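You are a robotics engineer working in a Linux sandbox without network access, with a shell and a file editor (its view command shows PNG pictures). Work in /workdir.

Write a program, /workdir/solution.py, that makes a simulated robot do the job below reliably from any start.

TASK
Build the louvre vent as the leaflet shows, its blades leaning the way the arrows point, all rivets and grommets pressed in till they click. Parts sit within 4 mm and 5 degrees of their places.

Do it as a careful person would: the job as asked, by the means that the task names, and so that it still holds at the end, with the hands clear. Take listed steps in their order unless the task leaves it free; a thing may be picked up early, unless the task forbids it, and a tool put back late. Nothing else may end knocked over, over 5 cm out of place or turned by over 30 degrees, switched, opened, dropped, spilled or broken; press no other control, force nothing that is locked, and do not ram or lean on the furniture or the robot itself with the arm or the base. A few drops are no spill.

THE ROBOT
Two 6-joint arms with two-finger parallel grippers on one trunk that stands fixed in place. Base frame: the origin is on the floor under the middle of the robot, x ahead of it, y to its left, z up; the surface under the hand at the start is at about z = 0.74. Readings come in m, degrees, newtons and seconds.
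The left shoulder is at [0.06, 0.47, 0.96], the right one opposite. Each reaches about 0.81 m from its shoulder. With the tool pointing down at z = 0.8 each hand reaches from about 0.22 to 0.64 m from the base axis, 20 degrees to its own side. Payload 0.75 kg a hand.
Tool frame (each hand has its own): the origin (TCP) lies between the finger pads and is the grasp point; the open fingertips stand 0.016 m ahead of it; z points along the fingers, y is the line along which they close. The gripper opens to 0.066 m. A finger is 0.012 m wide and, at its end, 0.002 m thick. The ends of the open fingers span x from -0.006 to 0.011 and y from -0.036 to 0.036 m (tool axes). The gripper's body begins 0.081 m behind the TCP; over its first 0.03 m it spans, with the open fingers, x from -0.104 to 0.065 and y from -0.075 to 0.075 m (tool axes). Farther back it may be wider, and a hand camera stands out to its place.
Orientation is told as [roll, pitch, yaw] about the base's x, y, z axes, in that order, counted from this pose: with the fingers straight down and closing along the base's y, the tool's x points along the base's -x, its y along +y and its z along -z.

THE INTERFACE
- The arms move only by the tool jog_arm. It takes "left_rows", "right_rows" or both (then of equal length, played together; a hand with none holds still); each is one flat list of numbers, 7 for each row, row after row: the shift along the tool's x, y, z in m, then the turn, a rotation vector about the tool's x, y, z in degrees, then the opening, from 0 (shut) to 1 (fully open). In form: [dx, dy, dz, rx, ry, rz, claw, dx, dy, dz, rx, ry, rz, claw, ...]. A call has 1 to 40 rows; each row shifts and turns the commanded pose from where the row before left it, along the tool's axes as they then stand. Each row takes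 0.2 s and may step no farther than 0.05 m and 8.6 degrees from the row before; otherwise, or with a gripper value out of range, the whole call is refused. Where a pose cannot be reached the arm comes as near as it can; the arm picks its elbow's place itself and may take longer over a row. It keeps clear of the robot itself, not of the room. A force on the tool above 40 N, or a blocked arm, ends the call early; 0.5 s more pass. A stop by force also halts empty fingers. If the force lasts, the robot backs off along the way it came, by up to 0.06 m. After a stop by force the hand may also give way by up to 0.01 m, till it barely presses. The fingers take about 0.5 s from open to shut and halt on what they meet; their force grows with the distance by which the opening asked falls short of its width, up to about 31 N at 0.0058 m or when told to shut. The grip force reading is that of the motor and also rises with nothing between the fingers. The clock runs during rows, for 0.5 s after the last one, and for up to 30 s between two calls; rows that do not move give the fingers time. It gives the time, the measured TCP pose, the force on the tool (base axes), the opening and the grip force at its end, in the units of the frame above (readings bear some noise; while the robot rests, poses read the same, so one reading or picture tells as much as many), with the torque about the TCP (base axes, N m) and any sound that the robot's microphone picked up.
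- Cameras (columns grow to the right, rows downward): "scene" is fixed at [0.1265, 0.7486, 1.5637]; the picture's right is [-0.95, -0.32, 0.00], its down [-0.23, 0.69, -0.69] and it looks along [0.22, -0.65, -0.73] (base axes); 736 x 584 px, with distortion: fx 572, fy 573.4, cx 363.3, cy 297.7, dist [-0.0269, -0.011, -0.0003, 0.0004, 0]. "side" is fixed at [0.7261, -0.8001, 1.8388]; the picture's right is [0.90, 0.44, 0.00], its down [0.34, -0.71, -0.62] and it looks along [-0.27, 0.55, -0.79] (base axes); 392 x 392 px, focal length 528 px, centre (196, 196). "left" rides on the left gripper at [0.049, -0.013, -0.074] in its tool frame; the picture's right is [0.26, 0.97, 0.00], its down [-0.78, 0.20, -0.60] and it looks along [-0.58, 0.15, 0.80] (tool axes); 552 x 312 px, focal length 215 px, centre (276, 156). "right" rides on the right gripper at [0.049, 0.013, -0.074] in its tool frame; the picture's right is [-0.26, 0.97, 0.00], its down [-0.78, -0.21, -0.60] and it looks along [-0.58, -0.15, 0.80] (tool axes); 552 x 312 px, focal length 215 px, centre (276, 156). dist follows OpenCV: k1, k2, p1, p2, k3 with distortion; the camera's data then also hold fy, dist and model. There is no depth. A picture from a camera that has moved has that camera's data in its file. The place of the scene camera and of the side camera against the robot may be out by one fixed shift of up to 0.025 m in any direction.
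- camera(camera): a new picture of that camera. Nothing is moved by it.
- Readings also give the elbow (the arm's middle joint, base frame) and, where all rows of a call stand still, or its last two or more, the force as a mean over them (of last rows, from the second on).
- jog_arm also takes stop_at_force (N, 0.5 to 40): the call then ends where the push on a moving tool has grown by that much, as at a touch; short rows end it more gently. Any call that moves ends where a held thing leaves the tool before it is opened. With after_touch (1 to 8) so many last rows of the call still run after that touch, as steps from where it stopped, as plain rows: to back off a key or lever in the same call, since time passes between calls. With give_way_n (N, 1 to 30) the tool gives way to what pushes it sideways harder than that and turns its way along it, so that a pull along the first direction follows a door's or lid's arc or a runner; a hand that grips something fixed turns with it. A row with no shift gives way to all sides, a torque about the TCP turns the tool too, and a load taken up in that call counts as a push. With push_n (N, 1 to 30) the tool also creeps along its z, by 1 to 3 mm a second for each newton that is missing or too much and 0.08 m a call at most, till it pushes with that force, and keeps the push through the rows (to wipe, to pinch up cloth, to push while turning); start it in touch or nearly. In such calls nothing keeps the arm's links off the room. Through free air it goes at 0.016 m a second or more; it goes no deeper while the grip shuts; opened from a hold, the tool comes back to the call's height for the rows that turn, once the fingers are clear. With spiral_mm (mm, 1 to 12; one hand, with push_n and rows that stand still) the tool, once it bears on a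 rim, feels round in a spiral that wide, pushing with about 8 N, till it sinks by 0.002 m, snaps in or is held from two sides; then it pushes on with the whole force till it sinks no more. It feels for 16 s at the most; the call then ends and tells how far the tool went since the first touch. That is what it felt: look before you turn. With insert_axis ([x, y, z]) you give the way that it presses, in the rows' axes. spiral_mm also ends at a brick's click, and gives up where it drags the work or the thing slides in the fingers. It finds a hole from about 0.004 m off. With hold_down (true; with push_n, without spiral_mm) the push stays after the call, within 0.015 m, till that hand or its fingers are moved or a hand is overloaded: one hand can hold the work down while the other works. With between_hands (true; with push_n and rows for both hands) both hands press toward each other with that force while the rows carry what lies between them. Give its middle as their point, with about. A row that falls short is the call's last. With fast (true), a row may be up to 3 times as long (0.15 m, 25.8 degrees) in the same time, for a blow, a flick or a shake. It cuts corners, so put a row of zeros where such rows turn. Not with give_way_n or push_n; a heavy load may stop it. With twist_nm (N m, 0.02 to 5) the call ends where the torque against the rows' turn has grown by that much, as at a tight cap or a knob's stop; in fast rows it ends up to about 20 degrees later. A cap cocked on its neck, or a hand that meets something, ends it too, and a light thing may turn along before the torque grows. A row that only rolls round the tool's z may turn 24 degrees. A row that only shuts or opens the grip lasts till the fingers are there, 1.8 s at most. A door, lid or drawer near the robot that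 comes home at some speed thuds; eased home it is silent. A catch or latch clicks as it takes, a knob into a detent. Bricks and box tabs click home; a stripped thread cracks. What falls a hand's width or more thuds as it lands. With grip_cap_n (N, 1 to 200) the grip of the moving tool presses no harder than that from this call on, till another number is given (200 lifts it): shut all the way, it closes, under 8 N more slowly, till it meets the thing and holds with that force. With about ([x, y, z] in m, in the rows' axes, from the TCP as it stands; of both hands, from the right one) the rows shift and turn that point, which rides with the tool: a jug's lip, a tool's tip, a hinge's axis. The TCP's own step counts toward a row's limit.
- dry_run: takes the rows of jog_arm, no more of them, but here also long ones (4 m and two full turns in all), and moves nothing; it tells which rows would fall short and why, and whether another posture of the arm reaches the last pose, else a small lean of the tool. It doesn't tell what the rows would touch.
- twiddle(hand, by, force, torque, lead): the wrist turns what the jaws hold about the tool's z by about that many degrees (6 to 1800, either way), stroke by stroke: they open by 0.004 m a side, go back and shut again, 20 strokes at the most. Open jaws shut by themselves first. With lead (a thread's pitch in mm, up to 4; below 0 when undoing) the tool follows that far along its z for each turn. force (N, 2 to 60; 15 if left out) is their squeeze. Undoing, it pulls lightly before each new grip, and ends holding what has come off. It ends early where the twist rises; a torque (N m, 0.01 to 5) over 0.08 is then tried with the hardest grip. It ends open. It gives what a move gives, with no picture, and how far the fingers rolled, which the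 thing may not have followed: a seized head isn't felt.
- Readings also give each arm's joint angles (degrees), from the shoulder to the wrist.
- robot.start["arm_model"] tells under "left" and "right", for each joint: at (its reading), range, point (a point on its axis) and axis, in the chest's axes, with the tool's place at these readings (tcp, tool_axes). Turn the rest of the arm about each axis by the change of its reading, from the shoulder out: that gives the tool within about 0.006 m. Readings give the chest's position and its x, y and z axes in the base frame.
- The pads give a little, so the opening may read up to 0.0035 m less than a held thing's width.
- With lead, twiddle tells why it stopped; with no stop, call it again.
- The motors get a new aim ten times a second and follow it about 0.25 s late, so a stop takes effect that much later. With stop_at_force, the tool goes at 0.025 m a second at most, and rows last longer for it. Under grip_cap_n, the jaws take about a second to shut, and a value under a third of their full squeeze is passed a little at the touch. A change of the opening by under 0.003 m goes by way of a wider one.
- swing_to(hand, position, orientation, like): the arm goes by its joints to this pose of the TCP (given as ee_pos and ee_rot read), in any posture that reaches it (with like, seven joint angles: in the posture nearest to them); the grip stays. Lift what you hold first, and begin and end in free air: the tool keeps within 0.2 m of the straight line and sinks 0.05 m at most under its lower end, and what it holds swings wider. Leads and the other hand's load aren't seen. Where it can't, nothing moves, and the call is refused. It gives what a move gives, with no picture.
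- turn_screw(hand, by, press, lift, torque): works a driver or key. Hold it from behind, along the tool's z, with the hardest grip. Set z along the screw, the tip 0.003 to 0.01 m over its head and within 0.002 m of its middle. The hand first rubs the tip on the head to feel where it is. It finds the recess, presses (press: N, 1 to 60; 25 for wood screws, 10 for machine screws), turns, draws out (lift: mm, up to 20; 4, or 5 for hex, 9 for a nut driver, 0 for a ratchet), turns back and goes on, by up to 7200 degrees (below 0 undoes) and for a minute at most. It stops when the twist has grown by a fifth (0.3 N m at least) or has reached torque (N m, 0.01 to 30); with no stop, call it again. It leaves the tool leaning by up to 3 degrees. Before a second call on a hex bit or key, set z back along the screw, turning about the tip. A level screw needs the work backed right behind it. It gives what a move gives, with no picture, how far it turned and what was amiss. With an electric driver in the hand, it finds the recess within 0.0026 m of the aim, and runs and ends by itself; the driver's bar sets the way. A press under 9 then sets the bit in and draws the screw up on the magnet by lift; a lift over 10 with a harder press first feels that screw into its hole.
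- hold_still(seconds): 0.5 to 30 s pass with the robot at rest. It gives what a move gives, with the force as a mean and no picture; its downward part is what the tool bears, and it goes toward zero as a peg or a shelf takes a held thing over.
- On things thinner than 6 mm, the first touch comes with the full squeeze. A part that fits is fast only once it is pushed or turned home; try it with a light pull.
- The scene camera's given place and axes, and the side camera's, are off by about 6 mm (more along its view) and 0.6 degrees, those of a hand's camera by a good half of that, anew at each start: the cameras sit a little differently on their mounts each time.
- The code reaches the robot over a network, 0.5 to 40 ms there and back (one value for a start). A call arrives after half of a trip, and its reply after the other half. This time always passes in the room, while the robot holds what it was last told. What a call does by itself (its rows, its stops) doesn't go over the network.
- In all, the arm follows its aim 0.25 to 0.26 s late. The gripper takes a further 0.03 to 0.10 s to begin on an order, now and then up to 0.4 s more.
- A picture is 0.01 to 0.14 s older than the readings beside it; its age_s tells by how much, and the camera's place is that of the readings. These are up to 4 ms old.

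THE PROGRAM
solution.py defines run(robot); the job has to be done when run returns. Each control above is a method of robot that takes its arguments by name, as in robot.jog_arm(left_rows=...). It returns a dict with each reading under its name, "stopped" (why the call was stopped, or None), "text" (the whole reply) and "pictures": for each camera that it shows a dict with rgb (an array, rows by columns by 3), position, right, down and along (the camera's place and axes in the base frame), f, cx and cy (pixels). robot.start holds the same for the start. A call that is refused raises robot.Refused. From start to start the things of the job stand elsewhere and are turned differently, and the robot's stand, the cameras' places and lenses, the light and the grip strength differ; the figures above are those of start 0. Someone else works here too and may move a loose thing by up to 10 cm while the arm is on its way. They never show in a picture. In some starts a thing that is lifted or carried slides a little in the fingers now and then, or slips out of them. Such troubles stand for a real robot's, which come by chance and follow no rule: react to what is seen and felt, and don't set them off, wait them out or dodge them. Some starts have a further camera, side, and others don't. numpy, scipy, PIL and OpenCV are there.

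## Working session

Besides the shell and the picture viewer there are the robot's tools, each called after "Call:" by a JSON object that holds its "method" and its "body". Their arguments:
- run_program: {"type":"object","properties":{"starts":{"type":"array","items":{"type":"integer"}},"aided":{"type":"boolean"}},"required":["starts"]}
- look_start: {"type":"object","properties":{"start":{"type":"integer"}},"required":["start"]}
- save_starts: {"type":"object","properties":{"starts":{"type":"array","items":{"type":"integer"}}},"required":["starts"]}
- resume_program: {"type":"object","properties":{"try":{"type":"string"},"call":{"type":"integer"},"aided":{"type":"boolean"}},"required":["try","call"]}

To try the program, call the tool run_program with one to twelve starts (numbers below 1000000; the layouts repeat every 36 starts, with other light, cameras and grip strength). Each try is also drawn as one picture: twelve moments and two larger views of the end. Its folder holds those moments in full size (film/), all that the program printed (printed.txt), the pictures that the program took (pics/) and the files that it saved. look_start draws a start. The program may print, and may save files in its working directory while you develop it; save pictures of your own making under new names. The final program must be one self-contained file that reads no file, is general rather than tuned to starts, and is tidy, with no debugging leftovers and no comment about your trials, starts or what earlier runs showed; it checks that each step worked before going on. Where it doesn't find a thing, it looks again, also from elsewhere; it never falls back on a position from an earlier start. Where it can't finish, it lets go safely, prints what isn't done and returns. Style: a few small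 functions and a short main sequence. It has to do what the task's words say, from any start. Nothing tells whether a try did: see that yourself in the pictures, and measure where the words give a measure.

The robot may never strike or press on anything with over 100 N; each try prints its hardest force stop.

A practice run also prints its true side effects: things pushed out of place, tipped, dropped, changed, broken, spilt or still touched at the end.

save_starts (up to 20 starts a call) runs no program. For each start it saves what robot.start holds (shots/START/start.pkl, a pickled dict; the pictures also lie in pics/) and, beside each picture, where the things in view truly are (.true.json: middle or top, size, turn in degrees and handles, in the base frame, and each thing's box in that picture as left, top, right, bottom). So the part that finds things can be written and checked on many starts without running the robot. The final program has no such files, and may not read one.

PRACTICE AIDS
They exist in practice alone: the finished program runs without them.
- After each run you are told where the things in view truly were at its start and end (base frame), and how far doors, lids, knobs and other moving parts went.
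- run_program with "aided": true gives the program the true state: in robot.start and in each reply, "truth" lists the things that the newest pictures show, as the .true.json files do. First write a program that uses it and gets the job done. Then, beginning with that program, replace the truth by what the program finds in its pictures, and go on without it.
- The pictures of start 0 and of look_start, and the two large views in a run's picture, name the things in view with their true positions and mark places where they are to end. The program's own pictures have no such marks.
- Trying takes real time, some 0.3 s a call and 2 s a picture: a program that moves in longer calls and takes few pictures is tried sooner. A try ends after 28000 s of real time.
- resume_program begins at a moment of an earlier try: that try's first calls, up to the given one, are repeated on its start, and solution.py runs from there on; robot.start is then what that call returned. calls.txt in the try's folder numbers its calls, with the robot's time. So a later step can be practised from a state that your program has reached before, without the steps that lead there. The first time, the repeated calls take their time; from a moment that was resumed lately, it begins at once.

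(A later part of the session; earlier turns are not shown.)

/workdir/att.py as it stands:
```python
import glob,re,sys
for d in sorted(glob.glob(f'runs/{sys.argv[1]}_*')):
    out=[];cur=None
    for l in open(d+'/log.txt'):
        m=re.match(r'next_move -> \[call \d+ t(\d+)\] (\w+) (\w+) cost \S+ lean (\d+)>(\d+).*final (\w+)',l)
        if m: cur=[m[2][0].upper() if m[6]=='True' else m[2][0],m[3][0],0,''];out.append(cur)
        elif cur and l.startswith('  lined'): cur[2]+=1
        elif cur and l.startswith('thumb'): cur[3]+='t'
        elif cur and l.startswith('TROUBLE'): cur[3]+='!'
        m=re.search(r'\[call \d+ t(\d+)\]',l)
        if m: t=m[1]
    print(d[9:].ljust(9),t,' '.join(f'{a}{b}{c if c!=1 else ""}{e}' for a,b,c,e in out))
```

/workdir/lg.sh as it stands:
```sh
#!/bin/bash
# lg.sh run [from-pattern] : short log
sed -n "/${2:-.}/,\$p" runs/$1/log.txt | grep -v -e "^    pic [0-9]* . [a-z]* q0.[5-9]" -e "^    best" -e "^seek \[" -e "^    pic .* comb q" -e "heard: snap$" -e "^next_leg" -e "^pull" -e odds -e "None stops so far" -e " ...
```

Call:
{"method": "run_program", "body": {"starts": [41,48,53,106,37,4,7,18,20,21,27,28], "aided": true}}

```text
start 41: the program ran to its end; ended at 1117 s after 557 calls; force stops 0; side effects: none; picture: runs/017_start41/film.png
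truly, at the start (base frame, m): insect screen middle [0.617, -0.315, 0.761], turned -90.0 degrees; slotted blade comb middle [0.42, -0.03, 0.775], turned 0.0 degrees; slotted blade comb middle [0.365, -0.03, 0.775], turned 0.0 degrees; louvre blade middle [0.355, -0.315, 0.775], turned -90.0 degrees; louvre blade middle [0.386, -0.315, 0.775], turned -90.0 degrees; louvre blade middle [0.417, -0.315, 0.775], turned -90.0 degrees; louvre blade middle [0.448, -0.315, 0.775], turned -90.0 degrees; louvre blade middle [0.479, -0.315, 0.775], turned -90.0 degrees; louvre blade middle [0.51, -0.315, 0.775], turned -90.0 degrees; face frame middle [0.585, 0.255, 0.77], turned -90.0 degrees; push rivet middle [0.324, 0.344, 0.751], turned 156.0 degrees; rubber grommet middle [0.37, 0.325, 0.768], turned -90.0 degrees; push rivet middle [0.414, 0.11, 0.763], turned -121.0 degrees; rubber grommet middle [0.37, 0.27, 0.768], turned -90.0 degrees; push rivet middle [0.337, 0.161, 0.763], turned 140.0 degrees; rubber grommet middle [0.37, 0.215, 0.768], turned -90.0 degrees
truly, at the end (base frame, m): insect screen middle [0.616, -0.317, 0.761], turned -90.0 degrees; slotted blade comb middle [0.417, -0.033, 0.775], turned 0.0 degrees; slotted blade comb middle [0.362, -0.033, 0.775], turned 0.0 degrees; louvre blade middle [0.351, -0.318, 0.775], turned -90.0 degrees; louvre blade middle [0.382, -0.318, 0.775], turned -90.0 degrees; louvre blade middle [0.413, -0.317, 0.775], turned -90.0 degrees; louvre blade middle [0.444, -0.317, 0.775], turned -90.0 degrees; louvre blade middle [0.477, -0.317, 0.775], turned -90.0 degrees; louvre blade middle [0.506, -0.317, 0.775], turned -90.0 degrees; face frame middle [0.581, 0.253, 0.77], turned -90.0 degrees; push rivet middle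 [0.42, 0.267, 0.765], turned -142.0 degrees; rubber grommet middle [0.365, 0.322, 0.768], turned -90.0 degrees; push rivet middle [0.42, 0.212, 0.765], turned -106.0 degrees; rubber grommet middle [0.626, 0.088, 0.769], turned -17.0 degrees; push rivet middle [0.42, 0.157, 0.765], turned 141.0 degrees; rubber grommet middle [0.516, -0.155, 0.764], turned -60.0 degrees
the rivet does not sit in its place; that was attempt 1
the rivet was not found; that was attempt 2
test drop; that was attempt 1
the grommet does not click; that was attempt 2
the grommet is not where it was; that was attempt 3
the grommet is not where it was; that was attempt 4
the grommet is not where it was; that was attempt 5
Not done, because the grommet is not where it was: fit grommets, fit screen, fit combs, fit blades, fit frame, fit rivets
calls 557 pics 147 sim 1116.6 cpu 123

start 48: the program ran to its end; ended at 1606 s after 1045 calls; force stops 0; side effects: none; picture: runs/017_start48/film.png
truly, at the start (base frame, m): insect screen middle [0.617, -0.265, 0.761], turned -90.0 degrees; slotted blade comb middle [0.42, 0.02, 0.775], turned 0.0 degrees; slotted blade comb middle [0.365, 0.02, 0.775], turned 0.0 degrees; louvre blade middle [0.355, -0.265, 0.775], turned -90.0 degrees; louvre blade middle [0.386, -0.265, 0.775], turned -90.0 degrees; louvre blade middle [0.417, -0.265, 0.775], turned -90.0 degrees; louvre blade middle [0.448, -0.265, 0.775], turned -90.0 degrees; louvre blade middle [0.479, -0.265, 0.775], turned -90.0 degrees; louvre blade middle [0.51, -0.265, 0.775], turned -90.0 degrees; face frame middle [0.574, 0.275, 0.77], turned 88.0 degrees; push rivet middle [0.387, 0.41, 0.763], turned -178.0 degrees; rubber grommet middle [0.37, 0.375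, 0.768], turned -90.0 degrees; push rivet middle [0.388, 0.142, 0.763], turned -141.0 degrees; rubber grommet middle [0.37, 0.32, 0.768], turned -90.0 degrees; push rivet middle [0.335, 0.309, 0.763], turned 167.0 degrees; rubber grommet middle [0.37, 0.265, 0.768], turned -90.0 degrees
truly, at the end (base frame, m): insect screen middle [0.57, 0.021, 0.771], turned -88.0 degrees; slotted blade comb middle [0.572, -0.064, 0.789], turned -88.0 degrees; slotted blade comb middle [0.565, 0.106, 0.789], turned -88.0 degrees; louvre blade middle [0.577, 0.02, 0.804], turned -88.0 degrees; louvre blade middle [0.601, 0.021, 0.804], turned -88.0 degrees; louvre blade middle [0.625, 0.022, 0.804], turned -88.0 degrees; louvre blade middle [0.505, 0.017, 0.804], turned -88.0 degrees; louvre blade middle [0.529, 0.018, 0.804], turned -88.0 degrees; louvre blade middle [0.553, 0.019, 0.804], turned -88.0 degrees; face frame middle [0.569, 0.019, 0.823], turned -87.0 degrees; push rivet middle [0.666, -0.037, 0.816], turned 138.0 degrees; rubber grommet middle [0.509, 0.14, 0.764], turned 138.0 degrees; push rivet middle [0.473, 0.078, 0.816], turned 157.0 degrees; rubber grommet middle [0.619, 0.145, 0.764], turned 47.0 degrees; push rivet middle [0.478, -0.046, 0.816], turned 48.0 degrees; push rivet middle [0.66, 0.087, 0.816], turned -45.0 degrees
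test drop; that was attempt 1
test drop; that was attempt 1
calls 1045 pics 349 sim 1606.4 cpu 95

start 53: the program ran to its end; ended at 1691 s after 1085 calls; force stops 0; side effects: none; picture: runs/017_start53/film.png
truly, at the start (base frame, m): insect screen middle [0.617, -0.265, 0.761], turned -90.0 degrees; slotted blade comb middle [0.42, 0.02, 0.775], turned 0.0 degrees; slotted blade comb middle [0.365, 0.02, 0.775], turned 0.0 degrees; louvre blade middle [0.355, -0.265, 0.775], turned -90.0 degrees; louvre blade middle [0.386, -0.265, 0.775], turned -90.0 degrees; louvre blade middle [0.417, -0.265, 0.775], turned -90.0 degrees; louvre blade middle [0.448, -0.265, 0.775], turned -90.0 degrees; louvre blade middle [0.479, -0.265, 0.775], turned -90.0 degrees; louvre blade middle [0.51, -0.265, 0.775], turned -90.0 degrees; face frame middle [0.585, 0.305, 0.77], turned -90.0 degrees; push rivet middle [0.475, 0.432, 0.751], turned 129.0 degrees; rubber grommet middle [0.37, 0.375, 0.768], turned -90.0 degrees; push rivet middle [0.419, 0.416, 0.763], turned 155.0 degrees; rubber grommet middle [0.37, 0.32, 0.768], turned -90.0 degrees; push rivet middle [0.325, 0.26, 0.751], turned -89.0 degrees; rubber grommet middle [0.37, 0.265, 0.768], turned -90.0 degrees
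truly, at the end (base frame, m): insect screen middle [0.577, 0.018, 0.771], turned -89.0 degrees; slotted blade comb middle [0.577, -0.066, 0.789], turned -89.0 degrees; slotted blade comb middle [0.574, 0.105, 0.789], turned -89.0 degrees; louvre blade middle [0.584, 0.018, 0.804], turned -89.0 degrees; louvre blade middle [0.608, 0.019, 0.804], turned -89.0 degrees; louvre blade middle [0.632, 0.02, 0.804], turned -89.0 degrees; louvre blade middle [0.512, 0.017, 0.804], turned -89.0 degrees; louvre blade middle [0.536, 0.019, 0.804], turned -89.0 degrees; louvre blade middle [0.56, 0.018, 0.804], turned -89.0 degrees; face frame middle [0.576, 0.02, 0.823], turned -89.0 degrees; push rivet middle [0.669, 0.083, 0.816], turned 163.0 degrees; rubber grommet middle [0.519, 0.14, 0.764], turned -47.0 degrees; push rivet middle [0.481, 0.08, 0.816], turned 160.0 degrees; rubber grommet middle [0.629, 0.142, 0.764], turned 146.0 degrees; push rivet middle [0.672, -0.041, 0.816], turned 19.0 degrees; rubber grommet middle [0.524, -0.104, 0.764], turned -22.0 degrees
test drop; that was attempt 1
test drop; that was attempt 1
calls 1085 pics 346 sim 1691.3 cpu 99

start 106: the program ran to its end; ended at 582 s after 267 calls; force stops 0; side effects: none; picture: runs/017_start106/film.png
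truly, at the start (base frame, m): insect screen middle [0.567, -0.415, 0.761], turned -90.0 degrees; slotted blade comb middle [0.37, -0.13, 0.775], turned 0.0 degrees; slotted blade comb middle [0.315, -0.13, 0.775], turned 0.0 degrees; louvre blade middle [0.305, -0.415, 0.775], turned -90.0 degrees; louvre blade middle [0.336, -0.415, 0.775], turned -90.0 degrees; louvre blade middle [0.367, -0.415, 0.775], turned -90.0 degrees; louvre blade middle [0.398, -0.415, 0.775], turned -90.0 degrees; louvre blade middle [0.429, -0.415, 0.775], turned -90.0 degrees; louvre blade middle [0.46, -0.415, 0.775], turned -90.0 degrees; face frame middle [0.536, 0.167, 0.77], turned -93.0 degrees; push rivet middle [0.302, 0.343, 0.747], turned 180.0 degrees; rubber grommet middle [0.32, 0.225, 0.768], turned -90.0 degrees; push rivet middle [0.417, 0.305, 0.751], turned -63.0 degrees; rubber grommet middle [0.32, 0.17, 0.768], turned -90.0 degrees; push rivet middle [0.319, 0.004, 0.763], turned 54.0 degrees; rubber grommet middle [0.32, 0.115, 0.768], turned -90.0 degrees
truly, at the end (base frame, m): insect screen middle [0.57, -0.427, 0.761], turned -90.0 degrees; slotted blade comb middle [0.375, -0.14, 0.775], turned -1.0 degrees; slotted blade comb middle [0.32, -0.14, 0.775], turned -1.0 degrees; louvre blade middle [0.305, -0.425, 0.776], turned -91.0 degrees; louvre blade middle [0.338, -0.425, 0.775], turned -91.0 degrees; louvre blade middle [0.369, -0.425, 0.775], turned -91.0 degrees; louvre blade middle [0.399, -0.425, 0.775], turned -91.0 degrees; louvre blade middle [0.429, -0.426, 0.775], turned -91.0 degrees; louvre blade middle [0.46, -0.426, 0.775], turned -91.0 degrees; face frame middle [0.544, 0.155, 0.77], turned -94.0 degrees; push rivet middle [0.382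, 0.214, 0.765], turned -153.0 degrees; push rivet middle [0.381, 0.049, 0.765], turned -92.0 degrees; push rivet middle [0.382, 0.16, 0.765], turned 64.0 degrees; rubber grommet middle [0.327, 0.105, 0.768], turned -91.0 degrees; push rivet middle [0.697, -0.135, 0.748], turned 67.0 degrees; rubber grommet middle [0.326, 0.05, 0.768], turned -91.0 degrees
the right arm was stopped; that was attempt 1
the right arm was stopped; that was attempt 2
the left arm was stopped; that was attempt 3
the left arm was stopped; that was attempt 4
the left arm was stopped; that was attempt 5
Not done, because the left arm was stopped: bring kit near, fit grommets, fit screen, fit combs, fit blades, fit frame, fit rivets
the left arm was stopped; that was attempt 1
the left arm was stopped; that was attempt 2
the left arm was stopped; that was attempt 3
calls 267 pics 70 sim 581.7 cpu 32

start 37: the program ran to its end; ended at 2702 s after 984 calls; force stops 0; side effects: none; picture: runs/017_start37/film.png
truly, at the start (base frame, m): insect screen middle [0.617, -0.215, 0.761], turned -90.0 degrees; slotted blade comb middle [0.42, 0.07, 0.775], turned 0.0 degrees; slotted blade comb middle [0.365, 0.07, 0.775], turned 0.0 degrees; louvre blade middle [0.355, -0.215, 0.775], turned -90.0 degrees; louvre blade middle [0.386, -0.215, 0.775], turned -90.0 degrees; louvre blade middle [0.417, -0.215, 0.775], turned -90.0 degrees; louvre blade middle [0.448, -0.215, 0.775], turned -90.0 degrees; louvre blade middle [0.479, -0.215, 0.775], turned -90.0 degrees; louvre blade middle [0.51, -0.215, 0.775], turned -90.0 degrees; face frame middle [0.583, 0.32, 0.77], turned 91.0 degrees; push rivet middle [0.526, 0.46, 0.763], turned -63.0 degrees; rubber grommet middle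 [0.37, 0.425, 0.768], turned -90.0 degrees; push rivet middle [0.371, 0.209, 0.763], turned -79.0 degrees; rubber grommet middle [0.37, 0.37, 0.768], turned -90.0 degrees; push rivet middle [0.321, 0.248, 0.751], turned -130.0 degrees; rubber grommet middle [0.37, 0.315, 0.768], turned -90.0 degrees
truly, at the end (base frame, m): insect screen middle [0.514, -0.215, 0.761], turned -90.0 degrees; slotted blade comb middle [0.313, 0.07, 0.775], turned 0.0 degrees; slotted blade comb middle [0.258, 0.07, 0.775], turned 0.0 degrees; louvre blade middle [0.247, -0.215, 0.775], turned -90.0 degrees; louvre blade middle [0.276, -0.215, 0.775], turned -90.0 degrees; louvre blade middle [0.307, -0.215, 0.775], turned -90.0 degrees; louvre blade middle [0.338, -0.215, 0.775], turned -90.0 degrees; louvre blade middle [0.369, -0.215, 0.775], turned -90.0 degrees; louvre blade middle [0.4, -0.215, 0.775], turned -90.0 degrees; face frame middle [0.48, 0.319, 0.77], turned 90.0 degrees; push rivet middle [0.319, 0.26, 0.765], turned -92.0 degrees; rubber grommet middle [0.264, 0.426, 0.768], turned -90.0 degrees; push rivet middle [0.319, 0.426, 0.765], turned 93.0 degrees; rubber grommet middle [0.429, 0.26, 0.76], turned -59.0 degrees; push rivet middle [0.318, 0.371, 0.765], turned -144.0 degrees; rubber grommet middle [0.411, -0.053, 0.764], turned -46.0 degrees
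test drop; that was attempt 1
the grommet was not found; that was attempt 2
the grommet was not found; that was attempt 3
the grommet was not found; that was attempt 4
l
    if s.t > CAP: raise SystemError('time cap')
                  ^^^^^^^^^^^^^^^^^^^^^^^^^^^^^
SystemError: time cap

calls 985 pics 394 sim 2701.8 cpu 422

start 4: the program ran to its end; ended at 1673 s after 1150 calls; force stops 0; side effects: none; picture: runs/017_start4/film.png
truly, at the start (base frame, m): insect screen middle [0.567, -0.215, 0.761], turned -90.0 degrees; slotted blade comb middle [0.37, 0.07, 0.775], turned 0.0 degrees; slotted blade comb middle [0.315, 0.07, 0.775], turned 0.0 degrees; louvre blade middle [0.305, -0.215, 0.775], turned -90.0 degrees; louvre blade middle [0.336, -0.215, 0.775], turned -90.0 degrees; louvre blade middle [0.367, -0.215, 0.775], turned -90.0 degrees; louvre blade middle [0.398, -0.215, 0.775], turned -90.0 degrees; louvre blade middle [0.429, -0.215, 0.775], turned -90.0 degrees; louvre blade middle [0.46, -0.215, 0.775], turned -90.0 degrees; face frame middle [0.531, 0.383, 0.77], turned 89.0 degrees; push rivet middle [0.334, 0.507, 0.751], turned 62.0 degrees; rubber grommet middle [0.32, 0.425, 0.768], turned -90.0 degrees; push rivet middle [0.396, 0.194, 0.763], turned -102.0 degrees; rubber grommet middle [0.32, 0.37, 0.768], turned -90.0 degrees; push rivet middle [0.289, 0.484, 0.751], turned 21.0 degrees; rubber grommet middle [0.32, 0.315, 0.768], turned -90.0 degrees
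truly, at the end (base frame, m): insect screen middle [0.526, 0.074, 0.771], turned -90.0 degrees; slotted blade comb middle [0.526, -0.011, 0.789], turned -90.0 degrees; slotted blade comb middle [0.526, 0.16, 0.789], turned -90.0 degrees; louvre blade middle [0.534, 0.073, 0.804], turned -90.0 degrees; louvre blade middle [0.558, 0.073, 0.804], turned -90.0 degrees; louvre blade middle [0.582, 0.073, 0.804], turned -90.0 degrees; louvre blade middle [0.462, 0.073, 0.804], turned -90.0 degrees; louvre blade middle [0.486, 0.075, 0.804], turned -90.0 degrees; louvre blade middle [0.51, 0.075, 0.804], turned -90.0 degrees; face frame middle [0.526, 0.075, 0.823], turned -90.0 degrees; push rivet middle [0.621, 0.012, 0.816], turned 152.0 degrees; rubber grommet middle [0.472, 0.196, 0.764], turned -46.0 degrees; push rivet middle [0.433, 0.136, 0.816], turned -87.0 degrees; rubber grommet middle [0.582, 0.196, 0.764], turned 118.0 degrees; push rivet middle [0.433, 0.012, 0.816], turned 21.0 degrees; rubber grommet middle [0.472, -0.048, 0.764], turned -45.0 degrees
test drop; that was attempt 1
test drop; that was attempt 1
calls 1150 pics 417 sim 1672.6 cpu 117

start 7: the program ran to its end; ended at 1936 s after 777 calls; force stops 0; side effects: none; picture: runs/017_start7/film.png
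truly, at the start (base frame, m): insect screen middle [0.567, -0.315, 0.761], turned -90.0 degrees; slotted blade comb middle [0.37, -0.03, 0.775], turned 0.0 degrees; slotted blade comb middle [0.315, -0.03, 0.775], turned 0.0 degrees; louvre blade middle [0.305, -0.315, 0.775], turned -90.0 degrees; louvre blade middle [0.336, -0.315, 0.775], turned -90.0 degrees; louvre blade middle [0.367, -0.315, 0.775], turned -90.0 degrees; louvre blade middle [0.398, -0.315, 0.775], turned -90.0 degrees; louvre blade middle [0.429, -0.315, 0.775], turned -90.0 degrees; louvre blade middle [0.46, -0.315, 0.775], turned -90.0 degrees; face frame middle [0.55, 0.239, 0.77], turned 6.0 degrees; push rivet middle [0.412, 0.287, 0.763], turned 17.0 degrees; rubber grommet middle [0.32, 0.325, 0.768], turned -90.0 degrees; push rivet middle [0.289, 0.281, 0.763], turned 165.0 degrees; rubber grommet middle [0.32, 0.27, 0.768], turned -90.0 degrees; push rivet middle [0.32, 0.383, 0.751], turned -113.0 degrees; rubber grommet middle [0.32, 0.215, 0.768], turned -90.0 degrees
truly, at the end (base frame, m): insect screen middle [0.563, -0.316, 0.761], turned -91.0 degrees; slotted blade comb middle [0.369, -0.028, 0.775], turned -1.0 degrees; slotted blade comb middle [0.314, -0.027, 0.775], turned -1.0 degrees; louvre blade middle [0.3, -0.312, 0.775], turned -91.0 degrees; louvre blade middle [0.331, -0.312, 0.775], turned -91.0 degrees; louvre blade middle [0.362, -0.313, 0.775], turned -91.0 degrees; louvre blade middle [0.393, -0.313, 0.775], turned -91.0 degrees; louvre blade middle [0.423, -0.314, 0.775], turned -91.0 degrees; louvre blade middle [0.454, -0.314, 0.775], turned -91.0 degrees; face frame middle [0.553, 0.238, 0.77], turned 5.0 degrees; push rivet middle [0.376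, 0.217, 0.765], turned -53.0 degrees; rubber grommet middle [0.323, 0.328, 0.768], turned -91.0 degrees; rubber grommet middle [0.535, 0.256, 0.76], turned -160.0 degrees; push rivet middle [0.376, 0.161, 0.765], turned -70.0 degrees; push rivet middle [0.374, 0.322, 0.777], turned -144.0 degrees; folded work t-shirt middle [0.449, -0.609, 0.769], turned -89.0 degrees
test drop; that was attempt 1
the grommet is not where it was; that was attempt 2
the grommet is not where it was; that was attempt 3
the grommet was not found; that was attempt 4
the grommet was not found; that was attempt 5
Not done, because the grommet was not found: fit grommets, fit screen, fit combs, fit blades, fit frame, fit rivets
calls 777 pics 285 sim 1936.5 cpu 248

start 18: the program ran to its end; ended at 219 s after 94 calls; force stops 0; side effects: none; picture: runs/017_start18/film.png
truly, at the start (base frame, m): insect screen middle [0.567, -0.315, 0.761], turned -90.0 degrees; slotted blade comb middle [0.37, -0.03, 0.775], turned 0.0 degrees; slotted blade comb middle [0.315, -0.03, 0.775], turned 0.0 degrees; louvre blade middle [0.305, -0.315, 0.775], turned -90.0 degrees; louvre blade middle [0.336, -0.315, 0.775], turned -90.0 degrees; louvre blade middle [0.367, -0.315, 0.775], turned -90.0 degrees; louvre blade middle [0.398, -0.315, 0.775], turned -90.0 degrees; louvre blade middle [0.429, -0.315, 0.775], turned -90.0 degrees; louvre blade middle [0.46, -0.315, 0.775], turned -90.0 degrees; face frame middle [0.535, 0.255, 0.77], turned -90.0 degrees; push rivet middle [0.403, 0.352, 0.763], turned 150.0 degrees; rubber grommet middle [0.32, 0.325, 0.768], turned -90.0 degrees; push rivet middle [0.282, 0.094, 0.763], turned 26.0 degrees; rubber grommet middle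 [0.32, 0.27, 0.768], turned -90.0 degrees; push rivet middle [0.353, 0.367, 0.763], turned -163.0 degrees; rubber grommet middle [0.32, 0.215, 0.768], turned -90.0 degrees
truly, at the end (base frame, m): insect screen middle [0.567, -0.315, 0.761], turned -90.0 degrees; slotted blade comb middle [0.37, -0.03, 0.775], turned 0.0 degrees; slotted blade comb middle [0.315, -0.03, 0.775], turned 0.0 degrees; louvre blade middle [0.305, -0.315, 0.775], turned -90.0 degrees; louvre blade middle [0.336, -0.315, 0.775], turned -90.0 degrees; louvre blade middle [0.367, -0.315, 0.775], turned -90.0 degrees; louvre blade middle [0.398, -0.315, 0.775], turned -90.0 degrees; louvre blade middle [0.429, -0.315, 0.775], turned -90.0 degrees; louvre blade middle [0.46, -0.315, 0.775], turned -90.0 degrees; face frame middle [0.535, 0.255, 0.77], turned -90.0 degrees; push rivet middle [0.404, 0.355, 0.76], turned 156.0 degrees; rubber grommet middle [0.32, 0.325, 0.768], turned -90.0 degrees; push rivet middle [0.282, 0.094, 0.763], turned 26.0 degrees; rubber grommet middle [0.32, 0.27, 0.768], turned -90.0 degrees; push rivet middle [0.353, 0.367, 0.763], turned -162.0 degrees; rubber grommet middle [0.32, 0.215, 0.768], turned -90.0 degrees
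the rivet is not where it was; that was attempt 1
the rivet is not where it was; that was attempt 2
the rivet is not where it was; that was attempt 3
the rivet is not where it was; that was attempt 4
the rivet is not where it was; that was attempt 5
Not done, because the rivet is not where it was: bring kit near, fit grommets, fit screen, fit combs, fit blades, fit frame, fit rivets
calls 94 pics 35 sim 219.1 cpu 21

start 20: the program ran to its end; ended at 2122 s after 1611 calls; force stops 1, the hardest at 41 N; side effects: none; picture: runs/017_start20/film.png
truly, at the start (base frame, m): insect screen middle [0.567, -0.315, 0.761], turned -90.0 degrees; slotted blade comb middle [0.37, -0.03, 0.775], turned 0.0 degrees; slotted blade comb middle [0.315, -0.03, 0.775], turned 0.0 degrees; louvre blade middle [0.305, -0.315, 0.775], turned -90.0 degrees; louvre blade middle [0.336, -0.315, 0.775], turned -90.0 degrees; louvre blade middle [0.367, -0.315, 0.775], turned -90.0 degrees; louvre blade middle [0.398, -0.315, 0.775], turned -90.0 degrees; louvre blade middle [0.429, -0.315, 0.775], turned -90.0 degrees; louvre blade middle [0.46, -0.315, 0.775], turned -90.0 degrees; face frame middle [0.528, 0.296, 0.77], turned 71.0 degrees; push rivet middle [0.282, 0.389, 0.751], turned 102.0 degrees; rubber grommet middle [0.32, 0.325, 0.768], turned -90.0 degrees; push rivet middle [0.281, 0.271, 0.763], turned 29.0 degrees; rubber grommet middle [0.32, 0.27, 0.768], turned -90.0 degrees; push rivet middle [0.518, 0.13, 0.763], turned 110.0 degrees; rubber grommet middle [0.32, 0.215, 0.768], turned -90.0 degrees
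truly, at the end (base frame, m): insect screen middle [0.525, -0.029, 0.771], turned -90.0 degrees; slotted blade comb middle [0.525, -0.117, 0.789], turned -90.0 degrees; slotted blade comb middle [0.524, 0.055, 0.789], turned -90.0 degrees; louvre blade middle [0.533, -0.031, 0.804], turned -90.0 degrees; louvre blade middle [0.557, -0.032, 0.804], turned -90.0 degrees; louvre blade middle [0.581, -0.031, 0.804], turned -90.0 degrees; louvre blade middle [0.461, -0.032, 0.804], turned -90.0 degrees; louvre blade middle [0.485, -0.031, 0.804], turned -90.0 degrees; louvre blade middle [0.509, -0.032, 0.804], turned -90.0 degrees; face frame middle [0.524, -0.03, 0.823], turned -90.0 degrees; push rivet middle [0.619, -0.092, 0.816], turned 113.0 degrees; rubber grommet middle [0.469, 0.091, 0.764], turned -75.0 degrees; push rivet middle [0.431, -0.093, 0.816], turned 15.0 degrees; rubber grommet middle [0.579, 0.092, 0.764], turned 99.0 degrees; push rivet middle [0.618, 0.032, 0.816], turned 63.0 degrees; rubber grommet middle [0.47, -0.153, 0.764], turned -106.0 degrees
test drop; that was attempt 1
the left arm was stopped; that was attempt 2
test drop; that was attempt 1
calls 1611 pics 573 sim 2121.5 cpu 153

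start 21: the program ran to its end; ended at 1707 s after 1112 calls; force stops 0; side effects: none; picture: runs/017_start21/film.png
truly, at the start (base frame, m): insect screen middle [0.567, -0.315, 0.761], turned -90.0 degrees; slotted blade comb middle [0.37, -0.03, 0.775], turned 0.0 degrees; slotted blade comb middle [0.315, -0.03, 0.775], turned 0.0 degrees; louvre blade middle [0.305, -0.315, 0.775], turned -90.0 degrees; louvre blade middle [0.336, -0.315, 0.775], turned -90.0 degrees; louvre blade middle [0.367, -0.315, 0.775], turned -90.0 degrees; louvre blade middle [0.398, -0.315, 0.775], turned -90.0 degrees; louvre blade middle [0.429, -0.315, 0.775], turned -90.0 degrees; louvre blade middle [0.46, -0.315, 0.775], turned -90.0 degrees; face frame middle [0.535, 0.255, 0.77], turned -90.0 degrees; push rivet middle [0.269, 0.321, 0.751], turned 38.0 degrees; rubber grommet middle [0.32, 0.325, 0.768], turned -90.0 degrees; push rivet middle [0.404, 0.316, 0.763], turned -77.0 degrees; rubber grommet middle [0.32, 0.27, 0.768], turned -90.0 degrees; push rivet middle [0.449, 0.377, 0.751], turned 97.0 degrees; rubber grommet middle [0.32, 0.215, 0.768], turned -90.0 degrees
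truly, at the end (base frame, m): insect screen middle [0.517, -0.024, 0.771], turned -89.0 degrees; slotted blade comb middle [0.519, -0.111, 0.789], turned -89.0 degrees; slotted blade comb middle [0.514, 0.06, 0.789], turned -89.0 degrees; louvre blade middle [0.525, -0.026, 0.804], turned -89.0 degrees; louvre blade middle [0.549, -0.024, 0.804], turned -89.0 degrees; louvre blade middle [0.573, -0.024, 0.804], turned -89.0 degrees; louvre blade middle [0.453, -0.028, 0.804], turned -89.0 degrees; louvre blade middle [0.477, -0.028, 0.804], turned -89.0 degrees; louvre blade middle [0.501, -0.027, 0.804], turned -89.0 degrees; face frame middle [0.515, -0.025, 0.823], turned -89.0 degrees; push rivet middle [0.424, -0.09, 0.816], turned 127.0 degrees; rubber grommet middle [0.459, 0.095, 0.764], turned -74.0 degrees; push rivet middle [0.421, 0.034, 0.816], turned 117.0 degrees; rubber grommet middle [0.569, 0.098, 0.764], turned -58.0 degrees; push rivet middle [0.609, 0.039, 0.816], turned 134.0 degrees; rubber grommet middle [0.464, -0.149, 0.764], turned -90.0 degrees
the rivet is not where it was; that was attempt 1
the rivet is not where it was; that was attempt 2
the rivet is not where it was; that was attempt 3
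the rivet is not where it was; that was attempt 4
test drop; that was attempt 1
test drop; that was attempt 1
calls 1112 pics 362 sim 1707.5 cpu 112

start 27: the program ran to its end; ended at 951 s after 495 calls; force stops 0; side effects: none; picture: runs/017_start27/film.png
truly, at the start (base frame, m): insect screen middle [0.567, -0.315, 0.761], turned -90.0 degrees; slotted blade comb middle [0.37, -0.03, 0.775], turned 0.0 degrees; slotted blade comb middle [0.315, -0.03, 0.775], turned 0.0 degrees; louvre blade middle [0.305, -0.315, 0.775], turned -90.0 degrees; louvre blade middle [0.336, -0.315, 0.775], turned -90.0 degrees; louvre blade middle [0.367, -0.315, 0.775], turned -90.0 degrees; louvre blade middle [0.398, -0.315, 0.775], turned -90.0 degrees; louvre blade middle [0.429, -0.315, 0.775], turned -90.0 degrees; louvre blade middle [0.46, -0.315, 0.775], turned -90.0 degrees; face frame middle [0.524, 0.297, 0.77], turned -160.0 degrees; push rivet middle [0.29, 0.38, 0.751], turned -9.0 degrees; rubber grommet middle [0.32, 0.325, 0.768], turned -90.0 degrees; push rivet middle [0.346, 0.36, 0.763], turned -5.0 degrees; rubber grommet middle [0.32, 0.27, 0.768], turned -90.0 degrees; push rivet middle [0.276, 0.148, 0.751], turned -67.0 degrees; rubber grommet middle [0.32, 0.215, 0.768], turned -90.0 degrees
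truly, at the end (base frame, m): insect screen middle [0.562, -0.314, 0.761], turned -90.0 degrees; slotted blade comb middle [0.366, -0.029, 0.775], turned 0.0 degrees; slotted blade comb middle [0.311, -0.027, 0.775], turned 0.0 degrees; louvre blade middle [0.299, -0.311, 0.775], turned -91.0 degrees; louvre blade middle [0.33, -0.312, 0.775], turned -91.0 degrees; louvre blade middle [0.361, -0.312, 0.775], turned -91.0 degrees; louvre blade middle [0.392, -0.312, 0.775], turned -91.0 degrees; louvre blade middle [0.423, -0.312, 0.775], turned -91.0 degrees; louvre blade middle [0.454, -0.313, 0.775], turned -91.0 degrees; face frame middle [0.523, 0.295, 0.77], turned -160.0 degrees; push rivet middle [0.372, 0.162, 0.765], turned 50.0 degrees; rubber grommet middle [0.317, 0.328, 0.768], turned -90.0 degrees; push rivet middle [0.372, 0.272, 0.765], turned 23.0 degrees; rubber grommet middle [0.41, 0.222, 0.761], turned -89.0 degrees; push rivet middle [0.372, 0.217, 0.765], turned -53.0 degrees; rubber grommet middle [0.464, -0.151, 0.764], turned -75.0 degrees
test drop; that was attempt 1
the grommet is not where it was; that was attempt 2
the grommet has slid between the fingers; that was attempt 3
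the grommet has slid between the fingers; that was attempt 4
the grommet has slid between the fingers; that was attempt 5
Not done, because the grommet has slid between the fingers: fit grommets, fit screen, fit combs, fit blades, fit frame, fit rivets
calls 495 pics 122 sim 950.7 cpu 67

start 28: the program ran to its end; ended at 1715 s after 1070 calls; force stops 0; side effects: none; picture: runs/017_start28/film.png
truly, at the start (base frame, m): insect screen middle [0.567, -0.315, 0.761], turned -90.0 degrees; slotted blade comb middle [0.37, -0.03, 0.775], turned 0.0 degrees; slotted blade comb middle [0.315, -0.03, 0.775], turned 0.0 degrees; louvre blade middle [0.305, -0.315, 0.775], turned -90.0 degrees; louvre blade middle [0.336, -0.315, 0.775], turned -90.0 degrees; louvre blade middle [0.367, -0.315, 0.775], turned -90.0 degrees; louvre blade middle [0.398, -0.315, 0.775], turned -90.0 degrees; louvre blade middle [0.429, -0.315, 0.775], turned -90.0 degrees; louvre blade middle [0.46, -0.315, 0.775], turned -90.0 degrees; face frame middle [0.534, 0.271, 0.77], turned 95.0 degrees; push rivet middle [0.31, 0.086, 0.763], turned 97.0 degrees; rubber grommet middle [0.32, 0.325, 0.768], turned -90.0 degrees; push rivet middle [0.61, 0.136, 0.763], turned 123.0 degrees; rubber grommet middle [0.32, 0.27, 0.768], turned -90.0 degrees; push rivet middle [0.448, 0.134, 0.763], turned 41.0 degrees; rubber grommet middle [0.32, 0.215, 0.768], turned -90.0 degrees
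truly, at the end (base frame, m): insect screen middle [0.525, -0.032, 0.771], turned -92.0 degrees; slotted blade comb middle [0.523, -0.118, 0.789], turned -92.0 degrees; slotted blade comb middle [0.53, 0.054, 0.789], turned -92.0 degrees; louvre blade middle [0.535, -0.033, 0.804], turned -92.0 degrees; louvre blade middle [0.559, -0.033, 0.804], turned -92.0 degrees; louvre blade middle [0.583, -0.033, 0.804], turned -92.0 degrees; louvre blade middle [0.463, -0.03, 0.804], turned -92.0 degrees; louvre blade middle [0.487, -0.031, 0.804], turned -92.0 degrees; louvre blade middle [0.511, -0.032, 0.804], turned -92.0 degrees; face frame middle [0.525, -0.031, 0.823], turned -92.0 degrees; push rivet middle [0.43, -0.09, 0.816], turned 65.0 degrees; rubber grommet middle [0.476, 0.092, 0.764], turned -62.0 degrees; push rivet middle [0.618, -0.097, 0.816], turned 106.0 degrees; rubber grommet middle [0.586, 0.089, 0.764], turned -60.0 degrees; push rivet middle [0.623, 0.027, 0.816], turned 2.0 degrees; rubber grommet middle [0.467, -0.151, 0.764], turned -63.0 degrees
the rivet does not sit in its place; that was attempt 1
the rivet was not found; that was attempt 2
test drop; that was attempt 1
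the frame has slid between the fingers; that was attempt 1
test drop; that was attempt 1
calls 1070 pics 358 sim 1715.5 cpu 102
```

```bash
cd /workdir && cp -r src tmp/src_017; python3 att.py 017; ls runs/017_start18/pics | head -5; ./lg.sh 017_start18 | cut -c1-200 | head -70
```

```text
start106  577 Rl0 Rl Rl0 Rl Rl0 Rl2!!!!!!!!
start18   215 Rl0 Rl0! Rl0! Rl0! Rl0! Rl0!
start20   2115 Rl0 Rl Rl0 Rl Rl0 Rl Rl0 Rl Gr gl Gr Gl0! gl0! gl Gl Gl Sr Cr Cl Br2 Brt Br Br13 Br7 Br4t Fl Rr Rl Rl2 Rl0! Rr
start21   1701 Rl0 Rl0! Rl0! Rl0! Rl0! rl4 Rl Rl0 Rl Rl0 Rl Rl0 Rl Gr2 gl Gr Gl0! Gl Gl Sr Cr Cl Br Br Br Br Br Br Fl Rr5 Rl Rl5 Rl0! Rr
start27   944 Rl0 Rl Rl0 Rl Rl0 Rl Rl0 Rl Gr2 gl Gr Gl0! Gl0! Gl3! Gl3! Gl3!
start28   1710 Rl0 Rl Rl0 Rl Rl0 Rl Rl0 Rlt!! Rl2 Rl0 Rl Gr gl Gr2 Gl0! Gl Gl Sr Cr Cl Br Br Br Br Br Br Fl! Fl Rr Rl Rl Rl0! Rr
start37   2690 Rl0 Rl Rl0 Rl Rl0 Rl rl0 rl Rl2 gl Gr gl Gr Gl0!!!!
start4    1667 Rl0 Rl Rl0 Rl Rl0 Rl Rl0 Rl gl Gr gl Gr Gl0! gl Gl Gl sr Sl Cr Cl Br9 Brt Br Br Br Br Fl2 Rl Rl Rl Rl0! Rl
start41   1110 Rl0 Rl Rl0 Rl Rl0 Rl Rl0 Rlt!! rl Rl Gr gl Gr Gl0! gl Gl2t! gl0! gl0! gl0!
start48   1600 Rl0 Rl Rl0 Rl Rl0 Rl Rl0 Rl gl Gr2 gl Gr Gl0! Gl Gl sr2 Sl Cr Cl Br Br Br Br Br2 Br Fl Rlt Rl2 Rl2 Rl0! Rl2
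start53   1684 Rl0 Rl Rl0 Rl Rl0 Rl Rl0 Rl gl Gr gl Gr Gl0! gl Gl2t Glt sr Sl Cr Cl Br Brt Br Br Brt Br Fl Rl4t Rl Rl Rl0! Rr
start7    1931 Rl0 Rl Rl0 Rl Rl0 Rl Rl0 Rl2 Gr gl Gr Gl0! gl4 Gl0! gr0!!!
000_left.json
000_left.png
000_right.json
000_right.png
000_scene.json
orient [9 t18] housing 0
seek [17 t46] [[10.0, 285.0, 1.0, 1.0, -1]]
orient [19 t53] frame -1
 strays pic 9 [[-120, 386, 8], [-170, 402, 8], [-244, 120, 8]] TRUE [[-127, 381, 9, 0], [-244, 121, 9, 0], [-177, 395, 9, 0]]
identify [21 t60] [-120 386 8]
 strays pic 10 [[-170, 400, 8], [-116, 384, 8]] TRUE [[-127, 381, 9, 0], [-244, 122, 9, 0], [-177, 396, 9, 0]]
identify [25 t71] True
identify [25 t71] [-169.9 402.3 8]
 strays pic 12 [[-166, 400, 8]] TRUE [[-127, 381, 9, 0], [-244, 122, 9, 0], [-177, 396, 9, 0]]
identify [29 t82] True
identify [29 t82] [-244.2 120.7 7.9]
 strays pic 14 [[-234, 122, 8], [-120, 128, 8]] TRUE [[-126, 382, 9, 0], [-244, 122, 9, 0], [-177, 396, 9, 0]]
identify [33 t93] True
 strays pic 16 [] TRUE [[-126, 382, 9, 0], [-244, 122, 9, 0], [-176, 396, 9, 0]]
 strays pic 17 [[-140, 122, 8]] TRUE [[-126, 382, 9, 0], [-244, 122, 9, 0], [-177, 396, 9, 0]]
identify [37 t105] [-140 122 8]
 strays pic 18 [[-132, 128, 8]] TRUE [[-126, 382, 9, 0], [-244, 122, 9, 0], [-177, 396, 9, 0]]
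identify [41 t118] True
seek [41 t118] [[-127.0, 385.0, 21.0, 1.0, -1], [-173.0, 397.0, 12.0, 1.0, 0], [-243.0, 124.0, 12.0, 1.0, 0], [-140.0, 129.0, 12.0, 1.0, 0]]
next_move [41 t118] rivet left cost 0.2 lean 10>10 from [-127.4 384.7 21] to [-150 299.9 14] final True
next_move [41 t118] rivet left cost 0.2 lean 10>10 from [-127.4 384.7 21] to [-150 299.9 14] final True
take_hold [49 t130] False rivet opening 0.0 err [-0.6 1.1 0.1 -0.1 -0.1 -0.1]
TROUBLE [49 t130] pick the rivet is not where it was
PRINT the rivet is not where it was; that was attempt 1
recover [49 t130] 
next_move [55 t144] rivet left cost 1.2 lean 10>10 from [-125.4 381.9 18.5] to [-150 299.9 14] final True
take_hold [61 t152] False rivet opening 0.0 err [0.1 0.6 -0.9 -0.1 0 0.1]
TROUBLE [61 t152] pick the rivet is not where it was
PRINT the rivet is not where it was; that was attempt 2
recover [61 t152] 
next_move [67 t165] rivet left cost 1.8 lean 20>20 from [-124.5 381.4 17.7] to [-150 299.9 14] final True
take_hold [75 t176] False rivet opening 0.2 err [-0.8 1 -0.3 -0.2 -0.4 0]
TROUBLE [75 t176] pick the rivet is not where it was
PRINT the rivet is not where it was; that was attempt 3
recover [75 t176] 
 pic 31 l rivet WIDE q0.37/0.65 [1.8 4.9 0 0.1 -0.1 0]
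next_move [81 t190] rivet left cost 2.0 lean 20>20 from [-122.3 386.2 17.2] to [-150 189.9 14] final True
 pic 32 l rivet q0.31/0.45 [0 0 0 0 0 0]
take_hold [83 t195] False rivet opening 24.9 err [-11.3 1.6 -53.2 0.2 0.1 0.4]
TROUBLE [83 t195] pick the rivet is not where it was
PRINT the rivet is not where it was; that was attempt 4
recover [83 t195] 
next_move [89 t209] rivet left cost 2.2 lean 1>0 from [-122.1 386.4 17.1] to [-150 299.9 14] final True
 pic 35 l rivet q0.45/0.51 [0 0 0 0 0 0]
take_hold [91 t212] False rivet opening 24.1 err [-0.4 -0.2 -54.6 0 -0.1 0.2]
TROUBLE [91 t212] pick the rivet is not where it was
PRINT the rivet is not where it was; that was attempt 5
PRINT Not done, because the rivet is not where it was: bring kit near, fit grommets, fit screen, fit combs, fit blades, fit frame, fit rivets
slide_board [93 t215] [-0.1 -0.6 0 0 0 0] board [525 -31.1 753.4] -0.8
```

```bash
cd /workdir && ./lg.sh 017_start21 | cut -c1-200 | sed -n '1,60p' | grep -v -e strays -e "^identify"; grep -E "odds pic (10|11) " runs/017_start18/log.txt | sort -k3,3n -k4,4nr | awk '{c[$3]++; if(c[$3]<=7) print}'
```

```text
orient [9 t18] housing 0
seek [17 t46] [[10.0, 285.0, 1.0, 1.0, -1]]
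orient [19 t53] frame -0
seek [37 t102] [[-126.0, 349.0, 22.0, 1.0, 0], [-242.0, 415.0, 0.0, 1.0, 0], [-77.0, 406.0, 0.0, 1.0, 0], [-256.0, 351.0, 0.0, 1.0, 0]]
next_move [37 t102] rivet left cost 0.3 lean 10>10 from [-126.1 348.9 21.6] to [-150 189.9 14] final True
next_move [37 t102] rivet left cost 0.3 lean 10>10 from [-126.1 348.9 21.6] to [-150 189.9 14] final True
take_hold [43 t110] False rivet opening 0.0 err [-0.5 0.8 0.3 -0.2 0 -0.2]
TROUBLE [43 t110] pick the rivet is not where it was
PRINT the rivet is not where it was; that was attempt 1
recover [43 t110] 
 pic 21 l rivet WIDE q0.53/0.69 [2.7 -2.6 0.2 0.2 -0.2 0]
next_move [49 t124] rivet left cost 1.2 lean 10>10 from [-123.1 345 21] to [-150 189.9 14] final True
take_hold [55 t133] False rivet opening 0.2 err [0.4 0.4 0.1 -0.1 0.1 0.1]
TROUBLE [55 t133] pick the rivet is not where it was
PRINT the rivet is not where it was; that was attempt 2
recover [55 t133] 
next_move [61 t146] rivet left cost 1.9 lean 20>20 from [-123.1 345.3 20.5] to [-150 189.9 14] final True
take_hold [67 t154] False rivet opening 0.0 err [-0.1 0.4 -0.9 0 -0.1 0.1]
TROUBLE [67 t154] pick the rivet is not where it was
PRINT the rivet is not where it was; that was attempt 3
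recover [67 t154] 
next_move [73 t167] rivet left cost 2.1 lean 21>20 from [-122.7 345.2 20.3] to [-150 189.9 14] final True
take_hold [80 t178] False rivet opening 0.0 err [0.5 -0.8 -0.6 -0.1 -0.1 -0.2]
TROUBLE [80 t178] pick the rivet is not where it was
PRINT the rivet is not where it was; that was attempt 4
recover [80 t178] 
 pic 33 l rivet q0.33/0.21 [0 0 0 0 0 0]
seek [92 t206] [[-109.0, 380.0, 8.0, -0.0, 148]]
next_move [92 t206] rivet left cost 30.6 lean 33>30 from [-108.5 379.8 7.8] to [-180 125 7.3] final False
take_hold [100 t232] True rivet opening 13.5 err [-1.3 -0.2 -0.3 -0.1 -0.2 -0.2]
cramped [103 t243] False [0.2 -0.1 0.2 0 -2.2 0]
 lined [107 t247] [-0.1 -0.3 0.4 -0.1 0 -0.2]
 at 0 lag 4.2 [2.3 -2.8 4.1 -0.8 -0.5 0] F [-3 8 8]
 at 0 lag 3.7 [1.1 -1.7 3.6 -0.7 0 0.3] F [0 2 11]
cramped [111 t250] False [0.2 0 0.3 0.2 -3.3 0.2]
 lined [112 t250] [-0.1 -0.3 0.1 0 0.2 0.1] aside [-0.4 0.4]
 at 1 lag 5.0 [2.3 -2 4.8 -0.5 -0.8 0] F [1 0 8]
 at 1 lag 4.2 [2.8 -2.1 4.1 -0.6 -0.7 0] F [1 -3 13]
cramped [116 t254] False [0.2 0 0.6 0.4 -3.5 0.4]
 lined [119 t257] [0 -1.1 0.4 0 0 -0.1] aside [0.1 -0.8]
 at 1 lag 4.7 [2.9 -1.5 4.6 -0.5 -0.5 0.2] F [-3 6 9]
 at 1 lag 4.0 [2.9 -1.4 3.9 -0.6 -0.5 0.2] F [2 -1 13]
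cramped [123 t260] False [0 0.1 0.8 0.5 -3.7 0.5]
    odds pic 10 18.4 q0.67 [-122.3  381.6   12. ] 1.0 55
    odds pic 10 18.3 q0.63 [-127.6  379.5   21.7] 1.0 155
    odds pic 10 11.6 q0.52 [-111.8  385.2   10.5] -0.4 -164
    odds pic 10 11.2 q0.48 [-120.8  380.9   10.5] -0.4 38
    odds pic 10 11.2 q0.54 [-119.7  381.5    6.8] 0.4 37
    odds pic 10 11.1 q0.54 [-129.5  378.8   25.8] 1.0 178
    odds pic 10 10.6 q0.51 [-118.2  380.8    6.8] 0.4 56
    odds pic 11 19.7 q0.66 [-127.4  384.5   21.2] 1.0 107
    odds pic 11 19.4 q0.68 [-122.6  381.6   11.8] 1.0 55
    odds pic 11 9.1 q0.47 [-122.   377.    10.6] -0.4 32
    odds pic 11 6.2 q0.41 [-114.1  380.6    6.8] 0.4 -155
```

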